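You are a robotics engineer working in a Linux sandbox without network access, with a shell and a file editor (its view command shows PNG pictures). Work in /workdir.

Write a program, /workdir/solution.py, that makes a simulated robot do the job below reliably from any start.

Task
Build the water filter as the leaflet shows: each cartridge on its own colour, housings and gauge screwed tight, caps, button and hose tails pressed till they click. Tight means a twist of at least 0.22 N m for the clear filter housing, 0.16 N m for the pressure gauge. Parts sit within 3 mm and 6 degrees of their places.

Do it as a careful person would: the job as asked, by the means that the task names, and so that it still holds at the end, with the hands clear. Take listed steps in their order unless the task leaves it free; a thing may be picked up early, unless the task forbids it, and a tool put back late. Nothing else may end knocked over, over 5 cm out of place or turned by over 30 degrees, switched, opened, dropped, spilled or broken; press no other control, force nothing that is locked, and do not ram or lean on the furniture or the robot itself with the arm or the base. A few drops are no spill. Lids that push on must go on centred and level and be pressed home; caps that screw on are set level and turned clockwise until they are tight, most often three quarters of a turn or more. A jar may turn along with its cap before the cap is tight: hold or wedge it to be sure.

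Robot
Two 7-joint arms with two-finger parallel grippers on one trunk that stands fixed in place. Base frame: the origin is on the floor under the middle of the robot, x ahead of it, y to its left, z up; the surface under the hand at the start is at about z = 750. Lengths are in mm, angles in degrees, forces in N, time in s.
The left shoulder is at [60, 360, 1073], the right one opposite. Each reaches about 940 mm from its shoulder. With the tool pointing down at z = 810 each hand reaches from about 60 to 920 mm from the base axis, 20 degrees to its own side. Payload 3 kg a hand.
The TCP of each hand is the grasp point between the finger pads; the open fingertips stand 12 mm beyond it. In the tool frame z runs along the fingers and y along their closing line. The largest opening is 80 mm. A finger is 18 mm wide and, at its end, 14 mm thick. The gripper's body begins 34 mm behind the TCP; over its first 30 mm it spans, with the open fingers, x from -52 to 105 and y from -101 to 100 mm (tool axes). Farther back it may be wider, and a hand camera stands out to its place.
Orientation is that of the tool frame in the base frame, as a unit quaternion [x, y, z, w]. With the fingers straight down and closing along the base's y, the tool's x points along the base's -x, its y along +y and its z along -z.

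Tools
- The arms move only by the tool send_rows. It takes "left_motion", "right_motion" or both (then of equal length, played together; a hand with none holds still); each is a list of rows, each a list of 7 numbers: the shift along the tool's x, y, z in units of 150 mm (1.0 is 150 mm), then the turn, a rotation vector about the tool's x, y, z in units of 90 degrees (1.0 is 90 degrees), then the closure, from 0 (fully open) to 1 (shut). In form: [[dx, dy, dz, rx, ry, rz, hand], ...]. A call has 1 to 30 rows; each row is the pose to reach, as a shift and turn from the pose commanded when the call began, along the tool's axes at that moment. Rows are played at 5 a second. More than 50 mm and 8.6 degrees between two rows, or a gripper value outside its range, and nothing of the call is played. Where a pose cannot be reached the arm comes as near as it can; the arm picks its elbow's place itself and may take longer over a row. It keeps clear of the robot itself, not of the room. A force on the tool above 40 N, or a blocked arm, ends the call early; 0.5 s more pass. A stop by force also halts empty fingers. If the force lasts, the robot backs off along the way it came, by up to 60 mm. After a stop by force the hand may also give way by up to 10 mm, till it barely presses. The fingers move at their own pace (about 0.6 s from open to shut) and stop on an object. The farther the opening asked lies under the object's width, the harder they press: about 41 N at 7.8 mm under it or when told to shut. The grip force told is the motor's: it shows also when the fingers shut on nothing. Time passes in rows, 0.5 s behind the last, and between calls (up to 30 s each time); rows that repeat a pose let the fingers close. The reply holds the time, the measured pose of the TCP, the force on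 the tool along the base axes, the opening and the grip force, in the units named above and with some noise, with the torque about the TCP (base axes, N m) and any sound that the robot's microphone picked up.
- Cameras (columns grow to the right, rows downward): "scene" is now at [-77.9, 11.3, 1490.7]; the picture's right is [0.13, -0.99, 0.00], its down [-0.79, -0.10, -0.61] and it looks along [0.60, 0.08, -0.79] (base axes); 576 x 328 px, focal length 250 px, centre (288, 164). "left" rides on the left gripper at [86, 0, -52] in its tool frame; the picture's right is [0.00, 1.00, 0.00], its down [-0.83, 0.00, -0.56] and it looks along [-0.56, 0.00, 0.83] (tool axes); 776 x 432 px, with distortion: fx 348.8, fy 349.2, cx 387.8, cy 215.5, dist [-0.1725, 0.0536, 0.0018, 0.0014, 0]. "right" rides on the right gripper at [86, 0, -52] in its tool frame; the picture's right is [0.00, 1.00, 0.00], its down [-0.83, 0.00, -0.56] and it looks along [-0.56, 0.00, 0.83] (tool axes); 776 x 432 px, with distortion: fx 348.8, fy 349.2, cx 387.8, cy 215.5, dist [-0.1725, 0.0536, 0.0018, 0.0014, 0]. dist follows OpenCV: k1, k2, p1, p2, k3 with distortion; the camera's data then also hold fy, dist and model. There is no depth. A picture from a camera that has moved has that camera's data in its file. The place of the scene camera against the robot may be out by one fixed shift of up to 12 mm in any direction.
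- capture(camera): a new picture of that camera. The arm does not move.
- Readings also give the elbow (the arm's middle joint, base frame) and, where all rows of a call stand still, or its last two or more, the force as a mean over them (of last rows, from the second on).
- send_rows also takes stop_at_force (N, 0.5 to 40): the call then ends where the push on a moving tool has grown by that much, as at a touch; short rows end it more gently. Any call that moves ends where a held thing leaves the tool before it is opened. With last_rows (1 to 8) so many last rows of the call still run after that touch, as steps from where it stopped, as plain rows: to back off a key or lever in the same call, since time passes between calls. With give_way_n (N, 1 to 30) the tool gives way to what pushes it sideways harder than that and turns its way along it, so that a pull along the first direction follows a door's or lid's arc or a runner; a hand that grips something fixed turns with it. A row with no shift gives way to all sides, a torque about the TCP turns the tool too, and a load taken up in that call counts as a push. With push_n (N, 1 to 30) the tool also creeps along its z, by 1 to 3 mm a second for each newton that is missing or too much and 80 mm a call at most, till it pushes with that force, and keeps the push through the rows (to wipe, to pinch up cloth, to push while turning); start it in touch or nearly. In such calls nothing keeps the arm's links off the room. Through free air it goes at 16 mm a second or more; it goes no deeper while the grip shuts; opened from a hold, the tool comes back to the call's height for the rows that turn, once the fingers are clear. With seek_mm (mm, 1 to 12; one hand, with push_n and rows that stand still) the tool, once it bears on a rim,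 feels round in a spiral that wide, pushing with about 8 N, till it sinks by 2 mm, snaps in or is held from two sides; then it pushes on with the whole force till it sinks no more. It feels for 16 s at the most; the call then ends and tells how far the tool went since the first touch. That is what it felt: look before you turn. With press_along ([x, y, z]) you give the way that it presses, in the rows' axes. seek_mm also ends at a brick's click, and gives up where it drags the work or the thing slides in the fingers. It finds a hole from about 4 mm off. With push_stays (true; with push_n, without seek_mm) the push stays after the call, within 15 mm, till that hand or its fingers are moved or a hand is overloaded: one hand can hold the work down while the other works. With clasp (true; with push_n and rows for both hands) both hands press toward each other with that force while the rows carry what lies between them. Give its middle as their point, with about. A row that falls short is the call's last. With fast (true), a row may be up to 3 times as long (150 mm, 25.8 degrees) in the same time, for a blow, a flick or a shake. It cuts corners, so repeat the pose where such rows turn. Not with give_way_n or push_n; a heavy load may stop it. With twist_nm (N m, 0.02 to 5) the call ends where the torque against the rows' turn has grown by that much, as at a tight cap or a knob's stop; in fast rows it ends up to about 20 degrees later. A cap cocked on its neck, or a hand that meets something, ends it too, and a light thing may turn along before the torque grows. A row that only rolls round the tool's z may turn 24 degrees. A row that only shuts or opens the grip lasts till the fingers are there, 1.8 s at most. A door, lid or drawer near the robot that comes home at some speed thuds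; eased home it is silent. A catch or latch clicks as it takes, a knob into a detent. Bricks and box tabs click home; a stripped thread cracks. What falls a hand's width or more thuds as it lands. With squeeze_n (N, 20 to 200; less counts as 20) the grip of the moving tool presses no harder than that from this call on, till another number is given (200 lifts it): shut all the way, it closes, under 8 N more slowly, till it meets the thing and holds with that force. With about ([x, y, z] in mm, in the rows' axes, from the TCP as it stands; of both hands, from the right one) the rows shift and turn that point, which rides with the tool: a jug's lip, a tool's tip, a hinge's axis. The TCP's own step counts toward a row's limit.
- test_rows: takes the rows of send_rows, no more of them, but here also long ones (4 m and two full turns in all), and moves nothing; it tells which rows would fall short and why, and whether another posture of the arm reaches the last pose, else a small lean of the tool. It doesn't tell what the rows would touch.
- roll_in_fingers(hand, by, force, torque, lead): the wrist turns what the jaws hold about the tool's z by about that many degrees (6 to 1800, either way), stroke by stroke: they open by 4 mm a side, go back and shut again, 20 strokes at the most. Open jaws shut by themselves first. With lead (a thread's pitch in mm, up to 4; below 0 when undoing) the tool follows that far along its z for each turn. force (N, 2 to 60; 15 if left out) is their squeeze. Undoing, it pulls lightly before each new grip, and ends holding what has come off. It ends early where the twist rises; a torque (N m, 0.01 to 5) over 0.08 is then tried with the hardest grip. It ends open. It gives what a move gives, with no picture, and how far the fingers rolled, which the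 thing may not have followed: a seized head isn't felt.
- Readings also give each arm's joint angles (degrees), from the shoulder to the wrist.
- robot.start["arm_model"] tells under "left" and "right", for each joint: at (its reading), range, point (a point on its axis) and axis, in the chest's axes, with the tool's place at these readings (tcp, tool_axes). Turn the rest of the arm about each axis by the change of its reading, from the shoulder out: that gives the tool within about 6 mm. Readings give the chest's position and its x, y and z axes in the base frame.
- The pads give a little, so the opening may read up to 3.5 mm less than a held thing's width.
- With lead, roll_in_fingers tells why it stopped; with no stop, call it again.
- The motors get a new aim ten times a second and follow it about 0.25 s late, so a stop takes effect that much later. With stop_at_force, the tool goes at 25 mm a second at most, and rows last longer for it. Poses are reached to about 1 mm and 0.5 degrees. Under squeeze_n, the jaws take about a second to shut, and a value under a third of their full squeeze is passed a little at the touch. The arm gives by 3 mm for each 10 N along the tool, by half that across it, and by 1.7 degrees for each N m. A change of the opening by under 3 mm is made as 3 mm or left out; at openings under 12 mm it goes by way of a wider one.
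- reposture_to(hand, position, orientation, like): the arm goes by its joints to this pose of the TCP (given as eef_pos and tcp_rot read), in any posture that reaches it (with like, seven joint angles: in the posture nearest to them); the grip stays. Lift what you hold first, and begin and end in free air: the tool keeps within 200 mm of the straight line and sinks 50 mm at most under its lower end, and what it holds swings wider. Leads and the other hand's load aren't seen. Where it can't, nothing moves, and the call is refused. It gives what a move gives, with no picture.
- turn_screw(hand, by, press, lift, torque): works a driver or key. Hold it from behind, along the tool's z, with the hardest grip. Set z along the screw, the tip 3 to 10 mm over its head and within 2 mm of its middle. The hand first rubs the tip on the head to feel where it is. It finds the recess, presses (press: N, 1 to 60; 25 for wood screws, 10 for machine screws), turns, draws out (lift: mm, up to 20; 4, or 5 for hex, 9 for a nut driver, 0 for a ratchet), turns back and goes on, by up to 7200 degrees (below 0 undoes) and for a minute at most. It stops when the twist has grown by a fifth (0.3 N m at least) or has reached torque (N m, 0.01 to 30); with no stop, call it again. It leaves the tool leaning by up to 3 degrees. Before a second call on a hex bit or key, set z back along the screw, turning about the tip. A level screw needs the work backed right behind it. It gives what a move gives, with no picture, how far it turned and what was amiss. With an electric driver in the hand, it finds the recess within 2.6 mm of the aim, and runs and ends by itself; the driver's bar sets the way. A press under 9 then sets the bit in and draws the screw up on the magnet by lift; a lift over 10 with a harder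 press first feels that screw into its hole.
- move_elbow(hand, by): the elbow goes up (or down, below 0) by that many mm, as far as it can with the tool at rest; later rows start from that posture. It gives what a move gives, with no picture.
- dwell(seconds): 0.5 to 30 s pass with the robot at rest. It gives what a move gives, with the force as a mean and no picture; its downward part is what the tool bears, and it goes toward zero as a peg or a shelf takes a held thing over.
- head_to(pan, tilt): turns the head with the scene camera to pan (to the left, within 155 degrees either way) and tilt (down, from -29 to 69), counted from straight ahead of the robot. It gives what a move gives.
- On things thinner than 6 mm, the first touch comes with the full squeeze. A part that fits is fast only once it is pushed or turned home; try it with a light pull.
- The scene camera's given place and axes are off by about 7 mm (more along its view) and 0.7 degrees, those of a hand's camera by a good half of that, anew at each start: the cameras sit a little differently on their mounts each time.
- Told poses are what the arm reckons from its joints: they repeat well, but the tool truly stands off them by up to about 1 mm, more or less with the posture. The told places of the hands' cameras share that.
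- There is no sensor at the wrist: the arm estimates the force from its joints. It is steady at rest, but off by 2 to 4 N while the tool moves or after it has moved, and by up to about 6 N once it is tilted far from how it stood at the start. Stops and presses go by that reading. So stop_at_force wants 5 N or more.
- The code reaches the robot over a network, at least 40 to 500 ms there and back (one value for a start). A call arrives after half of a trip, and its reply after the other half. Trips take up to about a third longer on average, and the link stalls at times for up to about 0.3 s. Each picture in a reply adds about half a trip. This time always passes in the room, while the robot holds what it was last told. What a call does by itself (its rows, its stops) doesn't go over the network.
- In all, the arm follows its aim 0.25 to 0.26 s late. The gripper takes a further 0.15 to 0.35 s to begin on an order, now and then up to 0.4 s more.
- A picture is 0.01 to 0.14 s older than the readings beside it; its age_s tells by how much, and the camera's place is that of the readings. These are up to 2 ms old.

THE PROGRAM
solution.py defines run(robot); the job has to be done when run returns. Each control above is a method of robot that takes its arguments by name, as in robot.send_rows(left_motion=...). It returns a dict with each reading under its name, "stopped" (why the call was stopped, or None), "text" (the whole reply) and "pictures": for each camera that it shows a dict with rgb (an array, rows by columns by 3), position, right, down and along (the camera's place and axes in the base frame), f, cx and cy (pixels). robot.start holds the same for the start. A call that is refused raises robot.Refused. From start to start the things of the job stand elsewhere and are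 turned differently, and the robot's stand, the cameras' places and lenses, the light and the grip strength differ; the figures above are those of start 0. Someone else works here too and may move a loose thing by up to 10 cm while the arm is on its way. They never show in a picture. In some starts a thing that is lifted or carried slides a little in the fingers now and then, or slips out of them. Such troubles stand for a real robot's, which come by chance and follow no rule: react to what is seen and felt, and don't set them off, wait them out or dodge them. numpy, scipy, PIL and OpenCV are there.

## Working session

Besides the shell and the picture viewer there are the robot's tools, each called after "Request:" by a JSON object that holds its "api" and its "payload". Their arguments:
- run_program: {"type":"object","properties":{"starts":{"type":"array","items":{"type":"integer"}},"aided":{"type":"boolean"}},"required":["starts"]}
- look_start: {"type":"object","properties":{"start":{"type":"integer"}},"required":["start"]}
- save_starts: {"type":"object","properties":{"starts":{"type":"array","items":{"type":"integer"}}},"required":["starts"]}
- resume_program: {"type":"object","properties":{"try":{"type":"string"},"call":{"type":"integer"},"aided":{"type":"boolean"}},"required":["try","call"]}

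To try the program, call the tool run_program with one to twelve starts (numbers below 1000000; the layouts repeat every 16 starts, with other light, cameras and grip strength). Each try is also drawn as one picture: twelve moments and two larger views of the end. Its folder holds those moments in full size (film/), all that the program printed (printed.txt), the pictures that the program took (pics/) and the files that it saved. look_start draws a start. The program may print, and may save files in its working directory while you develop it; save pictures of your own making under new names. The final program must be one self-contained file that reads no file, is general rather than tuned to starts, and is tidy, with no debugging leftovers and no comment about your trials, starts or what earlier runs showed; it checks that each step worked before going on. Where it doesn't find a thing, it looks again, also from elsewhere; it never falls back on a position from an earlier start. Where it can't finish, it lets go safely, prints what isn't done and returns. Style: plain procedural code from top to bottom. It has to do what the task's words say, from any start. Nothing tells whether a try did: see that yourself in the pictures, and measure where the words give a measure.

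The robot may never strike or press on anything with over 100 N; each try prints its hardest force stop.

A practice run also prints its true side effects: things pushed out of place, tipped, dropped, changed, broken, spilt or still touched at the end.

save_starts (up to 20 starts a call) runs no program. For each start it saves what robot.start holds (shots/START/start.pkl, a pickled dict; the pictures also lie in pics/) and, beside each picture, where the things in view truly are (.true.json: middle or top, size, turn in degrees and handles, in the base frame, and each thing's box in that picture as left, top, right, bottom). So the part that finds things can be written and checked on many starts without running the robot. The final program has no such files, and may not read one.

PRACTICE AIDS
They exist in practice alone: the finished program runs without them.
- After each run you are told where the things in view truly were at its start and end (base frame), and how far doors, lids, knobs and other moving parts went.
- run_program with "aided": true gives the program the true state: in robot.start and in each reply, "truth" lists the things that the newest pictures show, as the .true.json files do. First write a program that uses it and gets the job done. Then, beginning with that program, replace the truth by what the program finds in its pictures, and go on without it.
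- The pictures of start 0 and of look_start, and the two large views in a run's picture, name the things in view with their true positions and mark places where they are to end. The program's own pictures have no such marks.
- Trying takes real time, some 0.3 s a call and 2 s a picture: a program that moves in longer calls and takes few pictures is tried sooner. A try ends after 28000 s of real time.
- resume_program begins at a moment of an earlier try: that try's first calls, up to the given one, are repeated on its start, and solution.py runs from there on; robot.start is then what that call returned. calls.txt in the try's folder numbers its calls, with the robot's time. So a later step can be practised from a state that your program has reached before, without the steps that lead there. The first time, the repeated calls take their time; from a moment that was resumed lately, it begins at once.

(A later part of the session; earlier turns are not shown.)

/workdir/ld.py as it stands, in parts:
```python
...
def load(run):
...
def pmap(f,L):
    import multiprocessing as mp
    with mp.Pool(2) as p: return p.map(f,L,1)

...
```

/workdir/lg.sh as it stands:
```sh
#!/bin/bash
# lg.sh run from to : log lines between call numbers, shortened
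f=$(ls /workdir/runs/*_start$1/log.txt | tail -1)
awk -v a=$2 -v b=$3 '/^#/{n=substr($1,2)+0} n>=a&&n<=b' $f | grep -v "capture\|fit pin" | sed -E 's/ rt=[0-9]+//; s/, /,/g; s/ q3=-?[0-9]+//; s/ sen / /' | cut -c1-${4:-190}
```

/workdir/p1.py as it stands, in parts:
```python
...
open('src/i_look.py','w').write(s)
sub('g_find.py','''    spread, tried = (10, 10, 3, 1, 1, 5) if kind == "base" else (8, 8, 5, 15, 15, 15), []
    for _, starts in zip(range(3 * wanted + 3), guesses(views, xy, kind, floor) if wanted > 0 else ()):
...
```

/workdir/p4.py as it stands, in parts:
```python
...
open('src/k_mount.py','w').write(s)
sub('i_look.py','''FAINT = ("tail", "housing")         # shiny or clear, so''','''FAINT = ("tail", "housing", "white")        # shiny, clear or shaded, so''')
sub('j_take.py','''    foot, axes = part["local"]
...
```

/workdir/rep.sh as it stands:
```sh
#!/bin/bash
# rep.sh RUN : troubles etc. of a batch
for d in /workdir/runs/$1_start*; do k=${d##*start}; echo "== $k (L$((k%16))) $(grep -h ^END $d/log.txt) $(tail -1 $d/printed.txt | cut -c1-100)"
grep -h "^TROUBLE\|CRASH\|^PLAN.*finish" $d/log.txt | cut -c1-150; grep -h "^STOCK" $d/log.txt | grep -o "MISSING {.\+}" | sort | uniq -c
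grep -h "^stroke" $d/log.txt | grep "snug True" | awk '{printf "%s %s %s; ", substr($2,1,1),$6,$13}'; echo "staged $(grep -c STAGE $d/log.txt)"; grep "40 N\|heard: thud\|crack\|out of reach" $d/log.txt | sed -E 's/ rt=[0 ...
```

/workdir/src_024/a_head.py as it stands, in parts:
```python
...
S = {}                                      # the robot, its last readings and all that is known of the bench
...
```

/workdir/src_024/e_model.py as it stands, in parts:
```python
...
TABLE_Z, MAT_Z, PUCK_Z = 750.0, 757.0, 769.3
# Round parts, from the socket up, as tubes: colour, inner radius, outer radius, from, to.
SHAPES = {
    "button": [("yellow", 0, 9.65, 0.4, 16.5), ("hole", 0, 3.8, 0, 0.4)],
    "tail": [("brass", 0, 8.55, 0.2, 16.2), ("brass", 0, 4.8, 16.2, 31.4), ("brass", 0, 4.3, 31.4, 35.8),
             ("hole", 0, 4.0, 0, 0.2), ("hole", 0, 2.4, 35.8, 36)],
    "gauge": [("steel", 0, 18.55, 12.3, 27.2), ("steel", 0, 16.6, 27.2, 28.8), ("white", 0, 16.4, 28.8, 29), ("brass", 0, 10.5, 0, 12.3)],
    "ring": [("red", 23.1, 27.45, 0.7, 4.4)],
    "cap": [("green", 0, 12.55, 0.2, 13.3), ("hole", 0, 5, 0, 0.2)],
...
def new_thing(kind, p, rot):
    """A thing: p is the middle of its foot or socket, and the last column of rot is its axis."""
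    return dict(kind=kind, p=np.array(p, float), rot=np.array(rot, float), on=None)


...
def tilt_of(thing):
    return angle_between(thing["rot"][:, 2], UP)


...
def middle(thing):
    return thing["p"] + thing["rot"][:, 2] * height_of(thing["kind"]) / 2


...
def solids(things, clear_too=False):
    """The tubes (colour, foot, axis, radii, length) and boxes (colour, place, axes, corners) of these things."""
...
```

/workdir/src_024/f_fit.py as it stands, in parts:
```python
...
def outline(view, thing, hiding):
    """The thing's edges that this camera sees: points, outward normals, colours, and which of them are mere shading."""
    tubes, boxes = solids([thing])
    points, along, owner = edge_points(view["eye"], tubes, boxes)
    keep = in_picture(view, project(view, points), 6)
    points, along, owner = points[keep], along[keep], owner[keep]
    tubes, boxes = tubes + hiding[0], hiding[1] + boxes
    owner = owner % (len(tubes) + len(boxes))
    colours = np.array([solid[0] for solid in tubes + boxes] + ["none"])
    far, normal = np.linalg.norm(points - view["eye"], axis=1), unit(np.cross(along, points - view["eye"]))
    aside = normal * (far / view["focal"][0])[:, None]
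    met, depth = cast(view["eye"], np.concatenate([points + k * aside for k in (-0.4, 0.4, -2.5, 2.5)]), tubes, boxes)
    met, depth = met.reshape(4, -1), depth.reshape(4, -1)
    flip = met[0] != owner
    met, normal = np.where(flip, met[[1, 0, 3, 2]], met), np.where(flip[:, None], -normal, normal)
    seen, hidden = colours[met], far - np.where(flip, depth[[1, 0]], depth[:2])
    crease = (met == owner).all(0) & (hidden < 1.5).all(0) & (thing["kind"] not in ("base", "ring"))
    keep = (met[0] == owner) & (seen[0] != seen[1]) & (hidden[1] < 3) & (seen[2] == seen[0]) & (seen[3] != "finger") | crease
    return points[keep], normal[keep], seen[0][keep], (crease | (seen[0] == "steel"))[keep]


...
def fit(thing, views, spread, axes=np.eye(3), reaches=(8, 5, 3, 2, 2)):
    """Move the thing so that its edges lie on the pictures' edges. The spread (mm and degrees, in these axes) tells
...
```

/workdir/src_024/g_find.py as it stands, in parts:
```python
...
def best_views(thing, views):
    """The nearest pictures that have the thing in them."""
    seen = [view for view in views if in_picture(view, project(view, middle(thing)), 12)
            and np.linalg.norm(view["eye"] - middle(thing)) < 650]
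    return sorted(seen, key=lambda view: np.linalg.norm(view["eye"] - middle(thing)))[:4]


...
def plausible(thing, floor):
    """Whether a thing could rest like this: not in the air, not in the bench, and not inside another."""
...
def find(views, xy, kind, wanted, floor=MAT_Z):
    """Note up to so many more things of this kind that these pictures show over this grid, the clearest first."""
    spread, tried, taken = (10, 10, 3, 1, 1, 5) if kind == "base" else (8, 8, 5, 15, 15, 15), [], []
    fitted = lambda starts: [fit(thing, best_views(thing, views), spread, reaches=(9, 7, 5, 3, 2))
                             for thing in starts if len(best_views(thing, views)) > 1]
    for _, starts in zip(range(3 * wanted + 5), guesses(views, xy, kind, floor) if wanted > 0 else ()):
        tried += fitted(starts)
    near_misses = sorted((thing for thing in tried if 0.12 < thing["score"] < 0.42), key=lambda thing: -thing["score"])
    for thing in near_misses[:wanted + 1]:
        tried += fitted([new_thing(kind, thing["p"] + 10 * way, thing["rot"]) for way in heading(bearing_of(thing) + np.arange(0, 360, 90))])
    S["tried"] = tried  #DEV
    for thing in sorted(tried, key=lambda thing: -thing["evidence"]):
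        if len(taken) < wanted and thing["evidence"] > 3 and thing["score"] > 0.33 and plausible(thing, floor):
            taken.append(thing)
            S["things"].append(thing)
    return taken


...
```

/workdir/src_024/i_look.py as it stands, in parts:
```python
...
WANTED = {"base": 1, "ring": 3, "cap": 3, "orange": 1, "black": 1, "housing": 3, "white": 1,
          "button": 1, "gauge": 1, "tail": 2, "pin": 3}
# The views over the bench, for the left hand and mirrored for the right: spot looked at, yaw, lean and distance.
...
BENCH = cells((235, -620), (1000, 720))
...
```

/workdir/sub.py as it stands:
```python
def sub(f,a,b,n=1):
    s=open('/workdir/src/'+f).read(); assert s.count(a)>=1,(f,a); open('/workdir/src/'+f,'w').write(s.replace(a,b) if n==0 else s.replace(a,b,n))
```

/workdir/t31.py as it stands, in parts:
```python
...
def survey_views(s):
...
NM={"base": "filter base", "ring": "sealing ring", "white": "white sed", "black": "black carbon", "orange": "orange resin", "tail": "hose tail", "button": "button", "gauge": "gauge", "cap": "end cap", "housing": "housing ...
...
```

```bash
cd /workdir; cat > t44.py <<'E'
# far-view gauge shapes
from t31 import *
import copy
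f='v/gauge_far.pkl'
if not os.path.exists(f):
    D=[]
    for d in sorted(glob.glob('runs/02[014]_start*')):
        run=os.path.basename(d)
        V,T=survey_views(run)
        t=[u for u in T if 'gauge' in u['name']][0]
        old=[x for x in S['things'] if x['kind']=='gauge']
        S['things']=[x for x in S['things'] if x['kind']!='gauge']
        g=new_thing('gauge',np.array(t['centre'])-[0,0,14.5],np.eye(3))
        if t.get('tilt'): g=new_thing('gauge',old[0]['p'],old[0]['rot'])
        D.append((run,best_views(g,V),copy.deepcopy({k:S[k] for k in ('things','gain')}),g,t))
    pickle.dump(D,open(f,'wb'))
D=pickle.load(open(f,'rb'))
def ev(shape):
    SHAPES['gauge']=shape;R=[]
    for run,own,st,g,t in D:
        S.update(st);g=dict(g);g['p']=g['p']+[2,-2,0]
        fit(g,own,(8,8,5,15,15,15),reaches=(9,7,5,3,2))
        m=g['p']+g['rot'][:,2]*14.5-t['centre']
        R.append((g['score'],g['evidence'],abs(tilt_of(g)-(t.get('tilt') or 0)),np.linalg.norm(m[:2]),m[2]))
    return np.array(R)
def one(a):
    r,z=a
    R=ev([("steel",0,18.55,12.3,z-.2),("white",0,r,z-.2,z),("brass",0,10.5,0,12.3)])
    print(a,'mean',R.mean(0),'min score',np.sort(R[:,0])[:3],'min ev',np.sort(R[:,1])[:3],'max tilt',np.sort(R[:,2])[-3:],flush=True)
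if __name__=='__main__':
    R=ev(SHAPES['gauge']);print('now mean',R.mean(0),'min score',np.sort(R[:,0])[:3],'min ev',np.sort(R[:,1])[:3],'max tilt',np.sort(R[:,2])[-3:],flush=True)
    pmap(one,[(r,z) for r in (17.2,17.6,18.0,18.3) for z in (27.5,28.2,29)])
E
time python3 t44.py
```

```text
now mean [ 0.42 28.36  6.93  1.18  1.28] min score [0.22 0.24 0.25] min ev [6.28 7.04 7.84] max tilt [14.51 16.2  18.96]
(17.2, 28.2) mean [ 0.5  30.83  5.14  1.1   0.25] min score [0.32 0.32 0.34] min ev [ 6.62 12.17 12.6 ] max tilt [ 9.32  9.62 11.88]
(17.2, 27.5) mean [ 0.5  30.89  5.29  1.14  0.78] min score [0.32 0.32 0.33] min ev [ 9.02 11.85 12.12] max tilt [ 9.55 10.02 11.98]
(17.2, 29) mean [ 0.51 30.79  5.11  1.08 -0.38] min score [0.32 0.32 0.34] min ev [ 7.34 12.32 12.47] max tilt [ 9.68 10.07 11.98]
(17.6, 27.5) mean [ 0.54 33.26  3.64  0.9   0.24] min score [0.35 0.36 0.36] min ev [14.2  14.64 14.77] max tilt [6.43 6.85 7.98]
(17.6, 28.2) mean [ 0.54 33.46  3.66  0.87 -0.27] min score [0.34 0.36 0.36] min ev [13.8  14.18 14.55] max tilt [5.87 6.29 8.07]
(17.6, 29) mean [ 0.54 33.    3.77  0.87 -0.87] min score [0.33 0.35 0.36] min ev [12.04 12.18 14.15] max tilt [5.62 6.05 7.99]
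(18.0, 27.5) mean [ 0.56 35.86  2.58  0.8  -0.13] min score [0.36 0.37 0.38] min ev [15.06 16.1  16.59] max tilt [4.39 6.92 9.63]
(18.0, 28.2) mean [ 0.56 35.84  2.65  0.84 -0.63] min score [0.35 0.37 0.38] min ev [14.48 17.09 17.18] max tilt [ 4.66  7.12 10.46]
(18.0, 29) mean [ 0.56 35.64  2.87  0.89 -1.23] min score [0.36 0.37 0.37] min ev [15.15 16.76 16.96] max tilt [ 5.66  7.64 10.72]
(18.3, 27.5) mean [ 0.56 40.52  3.68  1.04 -0.01] min score [0.35 0.37 0.38] min ev [19.95 20.79 21.71] max tilt [ 9.23  9.65 12.19]
(18.3, 28.2) mean [ 0.55 40.28  4.04  1.15 -0.44] min score [0.35 0.35 0.36] min ev [17.69 18.54 18.68] max tilt [ 8.83 10.12 15.52]
(18.3, 29) mean [ 0.55 40.18  3.86  1.15 -1.04] min score [0.32 0.34 0.37] min ev [16.83 17.95 20.24] max tilt [ 9.57  9.58 15.98]
real	0m38.700s
user	0m55.061s
sys	0m3.758s
```

```bash
cd /workdir; python3 - <<'E'
from sub import sub
sub('src/e_model.py','''    "ring": [("red"''','''    "far gauge": [("steel", 0, 18.55, 12.3, 27.3), ("white", 0, 18, 27.3, 27.5), ("brass", 0, 10.5, 0, 12.3)],     # rim and dial blur into one
    "ring": [("red"''')
sub('src/f_fit.py','''    tubes, boxes = solids([thing])
    points, along, owner = edge_points''','''    blurred = thing["kind"] == "gauge" and np.linalg.norm(thing["p"] - view["eye"]) > 260
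    tubes, boxes = solids([dict(thing, kind="far gauge") if blurred else thing])
    points, along, owner = edge_points''')
E
cat > t45.py <<'E'
# true and false candidates for gauge and tail, each searched with neither known
from t31 import *
def one(run):
    V,T=survey_views(run);out=[]
    keep=[x for x in S['things'] if x['kind'] not in('gauge','tail')]
    for kind,n in (('gauge',1),('tail',2)):
        S['things']=list(keep);find(V,BENCH,kind,n)
        S['things']=list(keep)
        tr=[u for u in T if NM[kind] in u['name']]
        C=[t for t in S['tried'] if plausible(t,MAT_Z)]
        near=lambda t,u:np.linalg.norm(middle(t)[:2]-u['centre'][:2])
        good=[max([t for t in C if near(t,u)<6],key=lambda t:t['evidence'],default=None) for u in tr]
        bad=sorted([t for t in C if min(near(t,u) for u in tr)>18 and t['score']>0.2],key=lambda t:-t['evidence'])[:1]
        what=lambda t:min(T,key=lambda u:near(t,u))['name'][-9:]
        out.append(f"{kind} "+' '.join(f"{t['score']:.2f}/{t['evidence']:.0f}t{tilt_of(t):.0f}" if t else 'NONE' for t in good)+' bad '+' '.join(f"{t['score']:.2f}/{t['evidence']:.0f}t{tilt_of(t):.0f} {what(t)}" for t in bad))
    print(run[-3:],' | '.join(out),flush=True)
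if __name__=='__main__': pmap(one,[os.path.basename(d) for d in sorted(glob.glob('runs/02[014]_start*'))])
E
time python3 t45.py
```

```text
160 gauge 0.56/56t55 bad 0.44/7t103 hose tail | tail 0.55/52t98 0.64/68t84 bad 0.37/20t95 hose tail
163 gauge 0.28/10t10 bad 0.27/-4t156 hose tail | tail 0.55/48t99 0.51/40t95 bad 0.21/-3t90 r housing
166 gauge 0.43/29t10 bad 0.53/31t83 hose tail | tail 0.57/67t100 0.69/80t100 bad 0.38/17t84 hose tail
167 gauge 0.41/34t1 bad 0.44/7t102 hose tail | tail 0.63/67t99 0.64/70t99 bad 0.35/11t76 hose tail
168 gauge 0.66/55t0 bad 0.37/7t79 hose tail | tail 0.64/60t86 0.70/77t99 bad 0.40/21t79 hose tail
169 gauge 0.25/16t5 bad 0.44/16t101 hose tail | tail 0.56/32t109 0.57/56t97 bad 0.25/-7t74 hose tail
176 gauge 0.54/52t57 bad 0.39/3t101 hose tail | tail 0.61/64t98 0.61/64t86 bad 0.34/10t81 hose tail
177 gauge 0.54/38t19 bad 0.24/-2t46 cartridge | tail 0.45/38t101 0.55/52t96 bad 
178 gauge 0.47/30t15 bad 0.37/1t155 hose tail | tail 0.68/59t97 0.65/71t95 bad 0.29/-1t86 hose tail
180 gauge 0.26/10t7 bad 0.51/13t88 hose tail | tail 0.57/52t97 0.57/54t101 bad 0.29/1t85 hose tail
181 gauge 0.45/31t7 bad 0.42/12t85 hose tail | tail 0.59/44t96 0.58/62t99 bad 0.21/-5t16 r housing
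185 gauge 0.37/23t10 bad 0.55/14t82 hose tail | tail 0.53/30t109 0.54/47t95 bad 0.21/-5t48 othes peg
186 gauge 0.51/40t2 bad 0.54/3t147 ling ring | tail 0.66/83t99 0.54/55t109 bad 0.34/9t83 hose tail
187 gauge 0.40/33t0 bad 0.35/8t90 hose tail | tail 0.60/63t97 0.64/77t107 bad 
188 gauge 0.44/22t18 bad 0.32/1t80 hose tail | tail 0.49/39t101 0.57/54t99 bad 0.26/-8t80 hose tail
189 gauge 0.50/37t12 bad 0.37/4t102 hose tail | tail 0.70/65t121 0.60/72t101 bad 0.33/11t80 hose tail
190 gauge 0.56/32t17 bad 0.50/16t101 hose tail | tail 0.74/91t100 0.75/90t101 bad 0.44/27t77 hose tail
191 gauge 0.36/24t3 bad 0.34/-4t100 hose tail | tail 0.63/72t99 0.54/51t97 bad 0.27/-4t91 hose tail
192 gauge 0.48/47t57 bad 0.41/6t98 hose tail | tail 0.60/60t100 0.57/54t85 bad 0.32/7t81 hose tail
193 gauge 0.46/27t6 bad 0.21/-6t39 cartridge | tail 0.54/59t99 0.58/57t96 bad 0.32/7t83 hose tail
194 gauge 0.52/31t15 bad 0.33/-3t64 hose tail | tail 0.71/61t97 0.62/65t98 bad 0.22/-3t97 cartridge
196 gauge 0.23/8t6 bad 0.40/6t92 hose tail | tail 0.58/60t99 0.54/49t99 bad 0.23/-5t52 ling ring
197 gauge 0.49/37t6 bad 0.20/8t84 hose tail | tail 0.57/58t98 0.59/61t97 bad 0.27/-4t86 hose tail
199 gauge 0.37/29t11 bad 0.47/11t100 hose tail | tail 0.61/52t99 0.59/59t100 bad 0.31/2t73 hose tail
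201 gauge 0.33/15t7 bad 0.48/18t96 hose tail | tail 0.60/48t115 0.54/51t97 bad 0.23/-8t13 s peg jaw
202 gauge 0.50/36t2 bad 0.37/1t91 hose tail | tail 0.55/60t103 0.59/66t110 bad 0.24/-2t9 cartridge
203 gauge 0.31/24t3 bad 0.20/-4t18 n end cap | tail 0.59/60t97 0.59/71t110 bad 0.22/-4t17 r housing
204 gauge 0.37/16t15 bad 0.37/5t83 hose tail | tail 0.51/42t97 0.57/54t99 bad 0.25/-8t84 hose tail
206 gauge 0.38/25t8 bad 0.45/10t101 hose tail | tail 0.62/71t101 0.69/77t101 bad 0.32/6t85 hose tail
207 gauge 0.38/27t6 bad 0.35/4t169 hose tail | tail 0.61/70t102 0.56/56t97 bad 0.27/-5t88 hose tailTraceback (most recent call last):
  File "<stdin>", line 2, in <module>
  File "/workdir/sub.py", line 2, in sub
    s=open('/workdir/src/'+f).read(); assert s.count(a)>=1,(f,a); open('/workdir/src/'+f,'w').write(s.replace(a,b) if n==0 else s.replace(a,b,n))
      ~~~~^^^^^^^^^^^^^^^^^^^
FileNotFoundError: [Errno 2] No such file or directory: '/workdir/src/src/e_model.py'

real	3m51.145s
user	7m30.429s
sys	0m1.401s
```

```bash
cd /workdir; cat sub.py; python3 - <<'E'
from sub import sub
sub('e_model.py','''    "ring": [("red"''','''    "far gauge": [("steel", 0, 18.55, 12.3, 27.3), ("white", 0, 18, 27.3, 27.5), ("brass", 0, 10.5, 0, 12.3)],
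    "ring": [("red"''')
sub('e_model.py','''# Round parts, from the socket up, as tubes: colour, inner radius, outer radius, from, to.
''','''# Round parts, from the socket up, as tubes: colour, inner radius, outer radius, from, to.
# Seen from afar, the gauge's bright rim is one with its dial.
''')
sub('f_fit.py','''    tubes, boxes = solids([thing])
    points, along, owner = edge_points''','''    blurred = thing["kind"] == "gauge" and np.linalg.norm(thing["p"] - view["eye"]) > 260
    tubes, boxes = solids([dict(thing, kind="far gauge") if blurred else thing])
    points, along, owner = edge_points''')
sub('i_look.py','''"button": 1, "gauge": 1, "tail": 2, "pin": 3}''','''"button": 1, "tail": 2, "gauge": 1, "pin": 3}''')
sub('g_find.py','''thing["score"] > 0.33 and plausible''','''thing["score"] > (0.33 if thing["evidence"] < 12 else 0.29) and plausible''')
E
cat > t46.py <<'E'
from t33 import *
if __name__=='__main__': pmap(one,[os.path.basename(d) for d in sorted(glob.glob('runs/02[014]_start*'))])
E
timeout 570 python3 t46.py
```

```text
def sub(f,a,b,n=1):
    s=open('/workdir/src/'+f).read(); assert s.count(a)>=1,(f,a); open('/workdir/src/'+f,'w').write(s.replace(a,b) if n==0 else s.replace(a,b,n))
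020_start163 missing [] ['housing e2 s0.37 t90/90', 'gauge e1 s0.36 t0/0'] cpu 83
020_start160 missing [] ['housing e221 s0.64 t89/90'] cpu 90
020_start166 missing [] ['housing e243 s0.62 t90/0'] cpu 83
020_start167 missing [] ['housing e246 s0.53 t90/96'] cpu 82
020_start168 missing [] ['housing e184 s0.54 t90/90'] cpu 60
020_start169 missing [] ['housing e170 s0.62 t89/0', 'tail e3 s0.56 t109/100', 'gauge e1 s0.39 t0/0'] cpu 64
021_start176 missing [] ['housing e221 s0.69 t89/90'] cpu 73
021_start177 missing [] [] cpu 71
021_start178 missing [] [] cpu 74
021_start180 missing [] ['housing e309 s0.62 t90/90', 'housing e1 s0.38 t90/90'] cpu 85
021_start181 missing [] ['housing e99 s0.64 t91/97', 'housing e2 s0.40 t91/90'] cpu 74
021_start185 missing [] ['tail e2 s0.53 t109/100'] cpu 80
021_start186 missing [] [] cpu 73
021_start187 missing [] ['housing e165 s0.69 t85/90'] cpu 74
```

```bash
cd /workdir; (python3 t46.py 2>&1 > /dev/null &) ; pkill -f t46.py; sed -i 's/runs\/02\[014\]_start\*/runs\/024_start*/' t46.py; nohup python3 t46.py > v/t46.txt 2>&1 &
cd /workdir; ./rep.sh 024 | cut -c1-220
```

```text
== 192 (L0) END 1531.4 cpu 157.89 The water filter is built.
TROUBLE #38 the housing is not where it was
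TROUBLE #360 the fingers did not get the ring
TROUBLE #378 the ring has slipped
g 1466.12 0.45; h 1121.93 0.77; h 1121.11 0.76; h 1122.05 0.53; staged 5
#342 sen t=743.5 squee=20 R1 [490.4 -224.8 784.6]  STOP row 1 (right hand): F passed its limit at 40 N; cp is now the measured one
== 193 (L1) END 1477.4 cpu 146.45 The water filter is built.
TROUBLE #547 the housing is not where it was
TROUBLE #560 the housing is not where it was
g 1466.84 0.47; h 1121.64 0.5; h 1121.38 0.65; h 1121.44 0.54; staged 3
== 194 (L2) END 1515.0 cpu 149.32 The water filter is built.
TROUBLE #323 the cap is not where it was
g 1461.07 0.52; h 1120.86 0.63; h 1120.66 0.53; h 1120.98 0.63; staged 2
== 196 (L4) END 1602.1 cpu 177.89 The water filter is built.
TROUBLE #76 the tail is not where it was
TROUBLE #170 the fingers did not get the gauge
TROUBLE #612 the housing is not where it was
g 1464.56 0.59; h 1120.3 0.49; h 1119.72 0.5; h 1120.25 0.59; staged 5
#299 sen t=697.7 squee=20 R1 [415.7 -182.1 784.5]  STOP row 1 (right hand): F passed its limit at 40 N; cp is now the measured one
== 197 (L5) END 1407.0 cpu 152.88 The water filter is built.
TROUBLE #265 the fingers do not come away from the ring
PLAN #274 finish ('ring', 'orange')
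g 1464.19 0.51; h 1121.47 0.58; h 1120.05 0.61; h 1121.32 0.53; staged 2
== 199 (L7) END 1585.3 cpu 157.98 The water filter is built.
TROUBLE #382 the black has slipped
g 1462.51 0.5; h 1119.92 0.5; h 1120.14 0.46; h 1120.55 0.62; staged 5
#77 sen t=213.3  R30 [422.9 -184.2 833.5]   right hand out of reach,approached as far as the arm can: row 8 (row 8: joint 3 at its
#78 sen t=215.6  R9 [423.3 -184.3 986.2]   right hand out of reach,approached as far as the arm can: row 7 (row 7: joint 5,6 at it
#79 sen t=216.4  R3 [422.6 -184.9 987.7]   right hand out of reach,approached as far as the arm can: row 1 (row 1: joint 5,6 at it
#80 sen t=217.3  R2 [422.8 -184.8 990.0]   right hand out of reach,approached as far as the arm can: row 1 (row 1: joint 5,6 at it
== 201 (L9) END 1779.4 cpu 196.19 The water filter is built.
TROUBLE #138 the fingers did not get the gauge
TROUBLE #153 the orange has slipped
TROUBLE #172 reposture_to was refused: it found no way there; nothing moved
TROUBLE #239 the gauge is not where it was
TROUBLE #380 the fingers do not get down beside the orange
TROUBLE #437 the orange is not where it was
g 1462.39 0.86; h 1120.54 0.63; h 1120.63 0.65; h 1120.44 0.74; staged 11
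#129 sen t=328.0  R29 [346.5 288.1 933.3]   right hand out of reach,approached as far as the arm can: row 26 (row 26: the arm woul
#130 sen t=329.4  R5 [346.3 287.1 1013.3]   right hand out of reach,approached as far as the arm can: row 4 (row 4: the arm would 
#131 sen t=330.2  R2 [346.3 287.2 1014.6]   right hand out of reach,approached as far as the arm can: row 1 (row 1: the arm would 
#169 sen t=448.1  R30 [385.9 190.1 867.6]   right hand out of reach,approached as far as the arm can: row 14 (row 14: the arm is s
#170 sen t=449.6  R7 [384.7 188.5 941.1]   right hand out of reach,approached as far as the arm can: row 4 (row 4: the arm is stre
#171 sen t=450.6  R4 [383.3 187.2 954.4]   right hand out of reach,approached as far as the arm can: row 1 (row 1: the arm is stre
#172 sen t=451.8  R7 [382.8 186.8 968.4]   right hand out of reach,approached as far as the arm can: row 1 (row 1: the arm is stre
#350 sen t=858.7  R6 [551.6 227.7 835.9]   right hand out of reach,approached as far as the arm can: row 4 (row 4: the arm is stre
#351 sen t=859.8  R3 [550.7 230.1 853.7]   right hand out of reach,approached as far as the arm can: row 2 (row 2: the arm is stre
#353 sen t=863.1  R21 [550.1 228.8 916.1]   right hand out of reach,approached as far as the arm can: row 3 (row 3: the arm is str
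#354 sen t=864.1  R5 [548.2 226.8 940.7]   right hand out of reach,approached as far as the arm can: row 2 (row 2: the arm is stre
#360 sen t=877.5 stop_=7 R16 [500.4 -225.1 785.1]  STOP row 16 (right hand): F passed its limit at 40 N; cp is now the measured on
== 202 (L10) END 1470.3 cpu 146.79 The water filter is built.
g 1463.22 0.67; h 1120.59 0.74; h 1121.06 0.67; h 1121.09 0.61; staged 1
== 203 (L11) END 1606.4 cpu 181.77 The water filter is built.
TROUBLE #144 the tail has slipped
TROUBLE #191 the tail does not click
PLAN #198 finish ('tail', 'out')
TROUBLE #217 the gauge is not where it was
TROUBLE #617 the housing is not where it was
TROUBLE #626 the housing is not where it was
      1 MISSING {'gauge': 1}
g 1462.45 0.37; h 1122.92 0.58; h 1120.56 0.45; h 1121.35 0.57; staged 5
#349 sen t=823.9 squee=20 R1 [428.3 -423.8 784.7]  STOP row 1 (right hand): F passed its limit at 40 N; cp is now the measured one
== 204 (L12) END 1525.7 cpu 172.52 The water filter is built.
TROUBLE #39 reposture_to was refused: it found no way there; nothing moved
TROUBLE #182 the gauge is not where it was
TROUBLE #192 the gauge is not where it was
TROUBLE #201 the gauge is not where it was
TROUBLE #396 the fingers did not get the cap
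g 1462.15 0.55; h 1120.2 0.58; h 1120.52 0.61; h 1120.4 0.74; staged 8
#36 sen t=106.4  R30 [291.7 307.2 945.9]   right hand out of reach,approached as far as the arm can: row 25 (row 25: the arm would
#41 sen t=114.9  R10 [290.3 308.4 1054.1]   right hand out of reach,approached as far as the arm can: row 4 (row 4: the arm would 
#328 sen t=762.4 squee=20 R1 [432.3 -281.6 784.7]  STOP row 1 (right hand): F passed its limit at 40 N; cp is now the measured one
== 206 (L14) END 1380.7 cpu 156.37 The water filter is built.
TROUBLE #364 reposture_to was refused: it found no way there; nothing moved
TROUBLE #399 the housing is not where it was
g 1466.29 0.42; h 1119.62 0.54; h 1121.02 0.7; h 1120.37 0.73; staged 2
#230 sen t=509.1 squee=20 R1 [459.9 -231.2 784.9]  STOP row 1 (right hand): F passed its limit at 40 N; cp is now the measured one
#361 sen t=776.2  L20 [304.7 -77.6 802.2]   left hand out of reach,approached as far as the arm can: row 11 (row 11: joint 3,5 at 
#366 sen t=785.2  L21 [310.8 -68.3 974.6]   left hand out of reach,approached as far as the arm can: row 8 (row 8: joint 6 at its 
== 207 (L15) END 1414.5 cpu 171.04 The water filter is built.
TROUBLE #571 the housing does not come free
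      1 MISSING {'white': 1}
g 1462.68 0.93; h 1121.09 0.48; h 1119.44 0.95; h 1133.89 0.57; staged 2
#290 sen t=664.2 squee=20 R1 [502.8 -404.1 784.8]  STOP row 1 (right hand): F passed its limit at 40 N; cp is now the measured one
#307 sen t=694.6 squee=20 R1 [414.7 -399.3 784.9]  STOP row 1 (right hand): F passed its limit at 40 N; cp is now the measured one
```

```bash
cd /workdir; sed -i 's/; s\/ q3=-?\[0-9\]+\/\/;/;/' lg.sh; cat lg.sh | tail -1; echo 199; ./lg.sh 199 64 84 210; echo 201; ./lg.sh 201 153 180 210; echo 206; ./lg.sh 206 352 372 230
```

```text
awk -v a=$2 -v b=$3 '/^#/{n=substr($1,2)+0} n>=a&&n<=b' $f | grep -v "capture\|fit pin" | sed -E 's/ rt=[0-9]+//; s/, /,/g; s/ sen / /' | cut -c1-${4:-190}
199
#64 t=175.6  L23 [299.2 518.7 1121.6] F[0.0 -1.5 -0.5] T-0.02 o31.2 q3=-6 q7=-28 
#65 t=182.1  R28 [348.4 254.2 831.9] F[-0.1 0.0 -1.7] T-0.05 o25.1 q3=130 q7=33 
  fit tail  0.70/23 moved [0.2,-2.3,2.0] 6.4d ERR[0.6 -0.4 -0.5] tilt 104/101
#67 t=186.3 stop_=7 R16 [349.4 254.5 771.0] F[0.4 0.4 0.3] T0.11 o25.1 q3=133 q7=35 
#68 t=187.3 squee=200 R1 [349.4 254.5 771.2] F[0.3 0.5 0.2] T0.11 o9.3 q3=133 q7=35 
  fit tail right 0.27/-0 moved [-0.2,-0.1,-0.2] 0.3d ERR[0.5 -0.2 -0.8] tilt 105/101
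#70 t=189.3 stop_=7 R5 [349.3 255.0 791.7] F[0.4 -0.2 -3.4] T-0.17 o9.3 q3=132 q7=35 
#71 t=197.5  R30 [404.5 -67.8 815.2] F[1.0 2.4 -1.0] T-0.36 o9.3 q3=144 q7=-66 
#72 t=201.4  R13 [425.7 -182.5 797.5] F[-0.5 0.6 -2.5] T-0.32 o9.3 q3=146 q7=-24 
#73 t=204.4 stop_=7 R12 [425.6 -182.2 773.2] F[-0.7 0.4 -1.2] T-0.12 o9.3 q3=146 q7=-30 
#74 t=205.7  R2 [425.6 -182.2 773.2] F[-0.8 0.5 -0.9] T-0.13 o21.5 q3=146 q7=-30 
#75 t=207.5 stop_=7 R6 [425.4 -182.9 798.5] F[-0.1 1.2 -1.4] T-0.29 o21.5 q3=146 q7=-24 
#76 t=208.9  R3 [424.8 -182.4 831.7] F[-0.5 -0.6 -3.5] T-0.16 o21.5 q3=160 q7=-5 
PLAN #76 t=208.9 tail>in: right side tail [415.0,-185.0,767.0] tilt 105 cost 9 mount
#77 t=213.3  R30 [422.9 -184.2 833.5] F[-0.5 1.7 -1.6] T-0.17 o32.5 q3=165 q7=-40  right hand out of reach,approached as far as the arm can: row 8 (row 8: joint 3 at its end (1 is at the shoulder); short by 2.0
#78 t=215.6  R9 [423.3 -184.3 986.2] F[0.5 0.4 -1.2] T-0.1 o32.5 q3=72 q7=19  right hand out of reach,approached as far as the arm can: row 7 (row 7: joint 5,6 at its end (1 is at the shoulder); short by 8.0 mm
#79 t=216.4  R3 [422.6 -184.9 987.7] F[0.2 0.4 -1.7] T-0.07 o32.5 q3=70 q7=17  right hand out of reach,approached as far as the arm can: row 1 (row 1: joint 5,6 at its end (1 is at the shoulder); short by 16.0 
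#80 t=217.3  R2 [422.8 -184.8 990.0] F[0.2 1.4 -1.5] T-0.17 o32.5 q3=67 q7=18  right hand out of reach,approached as far as the arm can: row 1 (row 1: joint 5,6 at its end (1 is at the shoulder); short by 11.0 
#81 rep t=222.0  R0 [405.4 -186.9 1014.4] F[0.4 0.6 -0.1] T-0.15 o32.5 q3=2 q7=11 
#82 t=225.3  R13 [405.6 -188.9 833.3] F[-0.8 1.8 0.2] T-0.08 o32.5 q3=2 q7=12 
  fit tail  0.36/7 moved [-1.5,-0.3,-0.6] 2.5d ERR[-1.4 -0.5 1.4] tilt 102/100
#84 t=229.5 stop_=7 R16 [404.4 -188.1 773.6] F[0.7 2.4 -0.6] T-0.04 o32.5 q3=1 q7=14 
201
#153 t=398.2  R30 [502.1 -171.7 885.6] F[-1.0 1.3 0.5] T-0.06 o0.0 q3=84 q7=54 STOP row 22 (right hand): the held thing left the tool; cp is now the measured one
TROUBLE #153 the orange has slipped
#154 t=401.1 stop_=7 R11 [507.4 -166.1 935.3] F[-0.8 -0.2 -1.5] T-0.07 o0.0 q3=90 q7=52 
#155 t=406.2  R21 [464.6 -171.7 1006.5] F[0.8 0.7 0.8] T-0.05 o79.9 q3=101 q7=61 
#157 t=412.4  R26 [492.4 -208.5 1006.9] F[-1.6 0.9 -0.1] T0.05 o79.9 q3=104 q7=-6 
#159 t=419.4  R30 [534.3 -189.8 1007.1] F[-0.4 0.4 -0.4] T0.0 o79.9 q3=107 q7=-77 
#160 t=420.3  R1 [534.7 -189.6 1006.4] F[-0.5 1.8 0.7] T0.08 o79.9 q3=107 q7=-77 
  fit ring  0.62/91 moved [0.5,0.4,2.0] 3.4d ERR[0.4 -0.1 1.6] tilt 3/0
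  fit ring  0.83/148 moved [0.1,0.3,2.0] 3.6d ERR[0.2 -0.2 1.5] tilt 4/0
  fit ring  0.87/162 moved [-0.9,0.8,1.9] 1.1d ERR[-0.3 0.1 1.5] tilt 1/0
  fit cap  0.86/71 moved [0.4,-0.6,0.4] 1.1d ERR[0.6 -0.1 -0.1] tilt 23/21
  fit cap  0.71/54 moved [-0.3,-0.2,0.7] 1.2d ERR[-0.2 -0.2 0.6] tilt 1/0
  fit cap  0.71/57 moved [0.7,-0.4,0.4] 2.2d ERR[0.5 -0.2 0.4] tilt 2/0
STOCK base[530 110 790]t0s0.73; ring[398 -200 772]t0s0.60; ring[490 -200 772]t0s0.77; ring[582 -200 772]t0s0.82; cap[336 -53 761]t23s0.86; cap[609 -89 764]t0s0.70; cap[432 -62 764]t0s0.72; black[616 292 810]t0s
PLAN #161 t=420.3 tail>out: right side tail [377.0,248.0,766.0] tilt 99 cost 27 mount
#162 t=433.8  R30 [398.1 201.1 950.6] F[-0.5 0.3 -1.3] T0.01 o32.1 q3=93 q7=-156 
#163 t=436.3  R9 [378.9 257.9 832.6] F[-0.8 1.3 1.5] T0.09 o32.1 q3=80 q7=-163 
  fit tail  0.33/6 moved [-0.9,0.1,1.2] 4.5d ERR[-1.1 0.4 -0.5] tilt 103/100
#165 t=440.4 stop_=7 R16 [377.3 258.5 772.2] F[-1.0 0.6 0.7] T0.05 o32.1 q3=70 q7=-163 
#166 t=441.7 squee=200 R1 [377.4 258.5 772.4] F[-1.2 0.3 0.9] T0.06 o16.9 q3=70 q7=-163 
  fit tail right 0.17/-2 moved [-0.1,0.1,-0.1] 1.7d ERR[-0.7 0.4 -0.1] tilt 101/100
#168 t=443.6 stop_=7 R5 [377.4 258.1 792.1] F[-1.6 0.9 -1.0] T0.01 o16.9 q3=72 q7=-163 
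#169 t=448.1  R30 [385.9 190.1 867.6] F[-1.3 1.7 -1.4] T0.15 o16.9 q3=60 q7=-179  right hand out of reach,approached as far as the arm can: row 14 (row 14: the arm is stretched; short by 7.0 mm and 5.0 degrees)
#170 t=449.6  R7 [384.7 188.5 941.1] F[-1.2 0.8 0.3] T0.18 o16.9 q3=59 q7=-178  right hand out of reach,approached as far as the arm can: row 4 (row 4: the arm is stretched; short by 25.0 mm and 0.0 degrees)
#171 t=450.6  R4 [383.3 187.2 954.4] F[-1.3 1.8 -2.3] T0.23 o16.9 q3=50 q7=-179  right hand out of reach,approached as far as the arm can: row 1 (row 1: the arm is stretched; short by 11.0 mm and 0.0 degrees)
#172 t=451.8  R7 [382.8 186.8 968.4] F[-1.1 1.3 -0.5] T-0.01 o16.9 q3=44 q7=-179  right hand out of reach,approached as far as the arm can: row 1 (row 1: the arm is stretched; short by 11.0 mm and 0.0 degrees)
TROUBLE #172 reposture_to was refused: it found no way there; nothing moved
  fit tail right 0.33/2 moved [0.1,0.6,-0.0] 1.5d 2 -4 -8 -9 ERR[-0.8 1.6 -0.0] tilt 63/61
#174 t=459.9  R30 [457.9 -108.9 875.3] F[-0.3 2.8 0.2] T0.06 o16.9 q3=17 q7=-54 
#175 t=465.6  R25 [515.5 -341.2 789.8] F[0.1 2.0 -0.3] T-0.01 o16.9 q3=-10 q7=54 
#176 t=468.4 stop_=7 R11 [515.4 -340.8 765.6] F[-0.5 0.9 0.4] T0.07 o16.9 q3=-8 q7=52 
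#177 t=469.7  R2 [515.4 -340.8 765.6] F[0.1 0.2 0.0] T0.04 o28.8 q3=-8 q7=53 
#178 t=471.8 stop_=7 R7 [515.1 -341.6 791.9] F[0.3 0.9 -1.5] T0.0 o28.8 q3=-10 q7=54 
#179 t=473.0  R3 [515.0 -341.4 825.2] F[-1.2 0.9 -1.4] T0.03 o28.8 q3=-13 q7=57 
#180 t=478.4  R22 [345.3 176.6 1006.3] F[-0.4 1.5 -0.1] T0.1 o80.1 q3=11 q7=42 
206
#352 t=754.9 stop_=7 L7 [503.7 57.1 944.6] F[0.8 0.1 -1.5] T-0.09 o36.7 q3=112 q7=-59 
#353 t=756.1  L3 [503.2 56.6 978.5] F[0.7 -1.0 -0.5] T-0.11 o36.7 q3=106 q7=-55 
PLAN #353 t=756.1 cap>orange: left other cap [291.0,-108.0,762.0] tilt 34 cost 62 STAGE
#354 t=763.5  L30 [252.4 -99.2 822.5] F[1.2 1.5 0.6] T-0.17 o39.8 q3=121 q7=-88 
#355 t=764.3  L1 [252.6 -99.0 822.6] F[1.5 1.4 0.4] T-0.18 o39.8 q3=121 q7=-89 
  fit cap  0.70/18 moved [-0.3,-0.1,0.1] 1.4d ERR[0.2 -0.2 0.8] tilt 33/30
#357 t=768.4 stop_=7 L16 [284.8 -107.3 772.2] F[0.0 -0.3 1.5] T-0.01 o39.8 q3=129 q7=-89 
#358 t=769.6 squee=200 L1 [284.6 -107.5 771.5] F[0.7 0.8 0.1] T-0.11 o25.6 q3=129 q7=-89 
  fit cap left 0.30/1 moved [-0.7,0.3,0.3] 0.6d ERR[0.4 -0.9 0.1] tilt 31/31
#360 t=771.5 stop_=7 L5 [284.7 -107.0 791.8] F[1.1 -0.1 0.7] T-0.17 o25.6 q3=127 q7=-90 
#361 t=776.2  L20 [304.7 -77.6 802.2] F[0.0 -0.7 -0.9] T0.03 o25.6 q3=162 q7=30  left hand out of reach,approached as far as the arm can: row 11 (row 11: joint 3,5 at its end (1 is at the shoulder); short by 6.0 mm and 5.0 degrees
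#362 t=779.1  L10 [304.8 -77.2 1041.0] F[0.3 1.1 -1.0] T-0.18 o25.5 q3=75 q7=-4 
#363 t=779.9  L1 [304.7 -77.3 1039.6] F[1.2 -0.7 -0.4] T-0.15 o25.5 q3=75 q7=-4 
#364 t=780.7  L1 [305.0 -77.9 1019.1] F[0.2 0.9 0.7] T-0.1 o25.5 q3=78 q7=-5 
TROUBLE #364 reposture_to was refused: it found no way there; nothing moved
  fit cap left 0.34/2 moved [-0.2,0.7,0.7] 2.4d 2 3 1 -6 ERR[0.7 -0.7 1.0] tilt 35/29
#366 t=785.2  L21 [310.8 -68.3 974.6] F[0.3 0.2 -1.3] T-0.1 o25.5 q3=114 q7=-134  left hand out of reach,approached as far as the arm can: row 8 (row 8: joint 6 at its end (1 is at the shoulder); short by 15.0 mm and 1.0 degrees)
#367 t=786.4  L3 [310.7 -68.1 1040.7] F[1.6 0.4 -1.4] T-0.36 o25.5 q3=139 q7=-184 
#368 t=787.2  L1 [310.3 -68.4 1040.6] F[-0.2 -0.2 -1.0] T-0.2 o25.5 q3=139 q7=-184 
#369 t=788.0  L1 [310.0 -68.2 1035.9] F[-0.3 -0.5 0.1] T-0.13 o25.5 q3=137 q7=-182 
#370 rep t=792.7  L0 [322.4 -49.3 1035.8] F[0.3 -1.5 -2.2] T-0.04 o25.5 q3=0 q7=-150 
#371 t=797.0  L18 [322.7 -48.0 798.4] F[0.7 -0.8 0.5] T0.03 o25.5 q3=1 q7=-145 
#372 t=799.8 stop_=7 L11 [323.8 -49.8 776.4] F[-0.1 -0.4 0.3] T0.01 o25.3 q3=-1 q7=-146 STOP row 11 (left hand): F changed by as much as was asked; cp now lies on the row's line,as far along as the tool
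```

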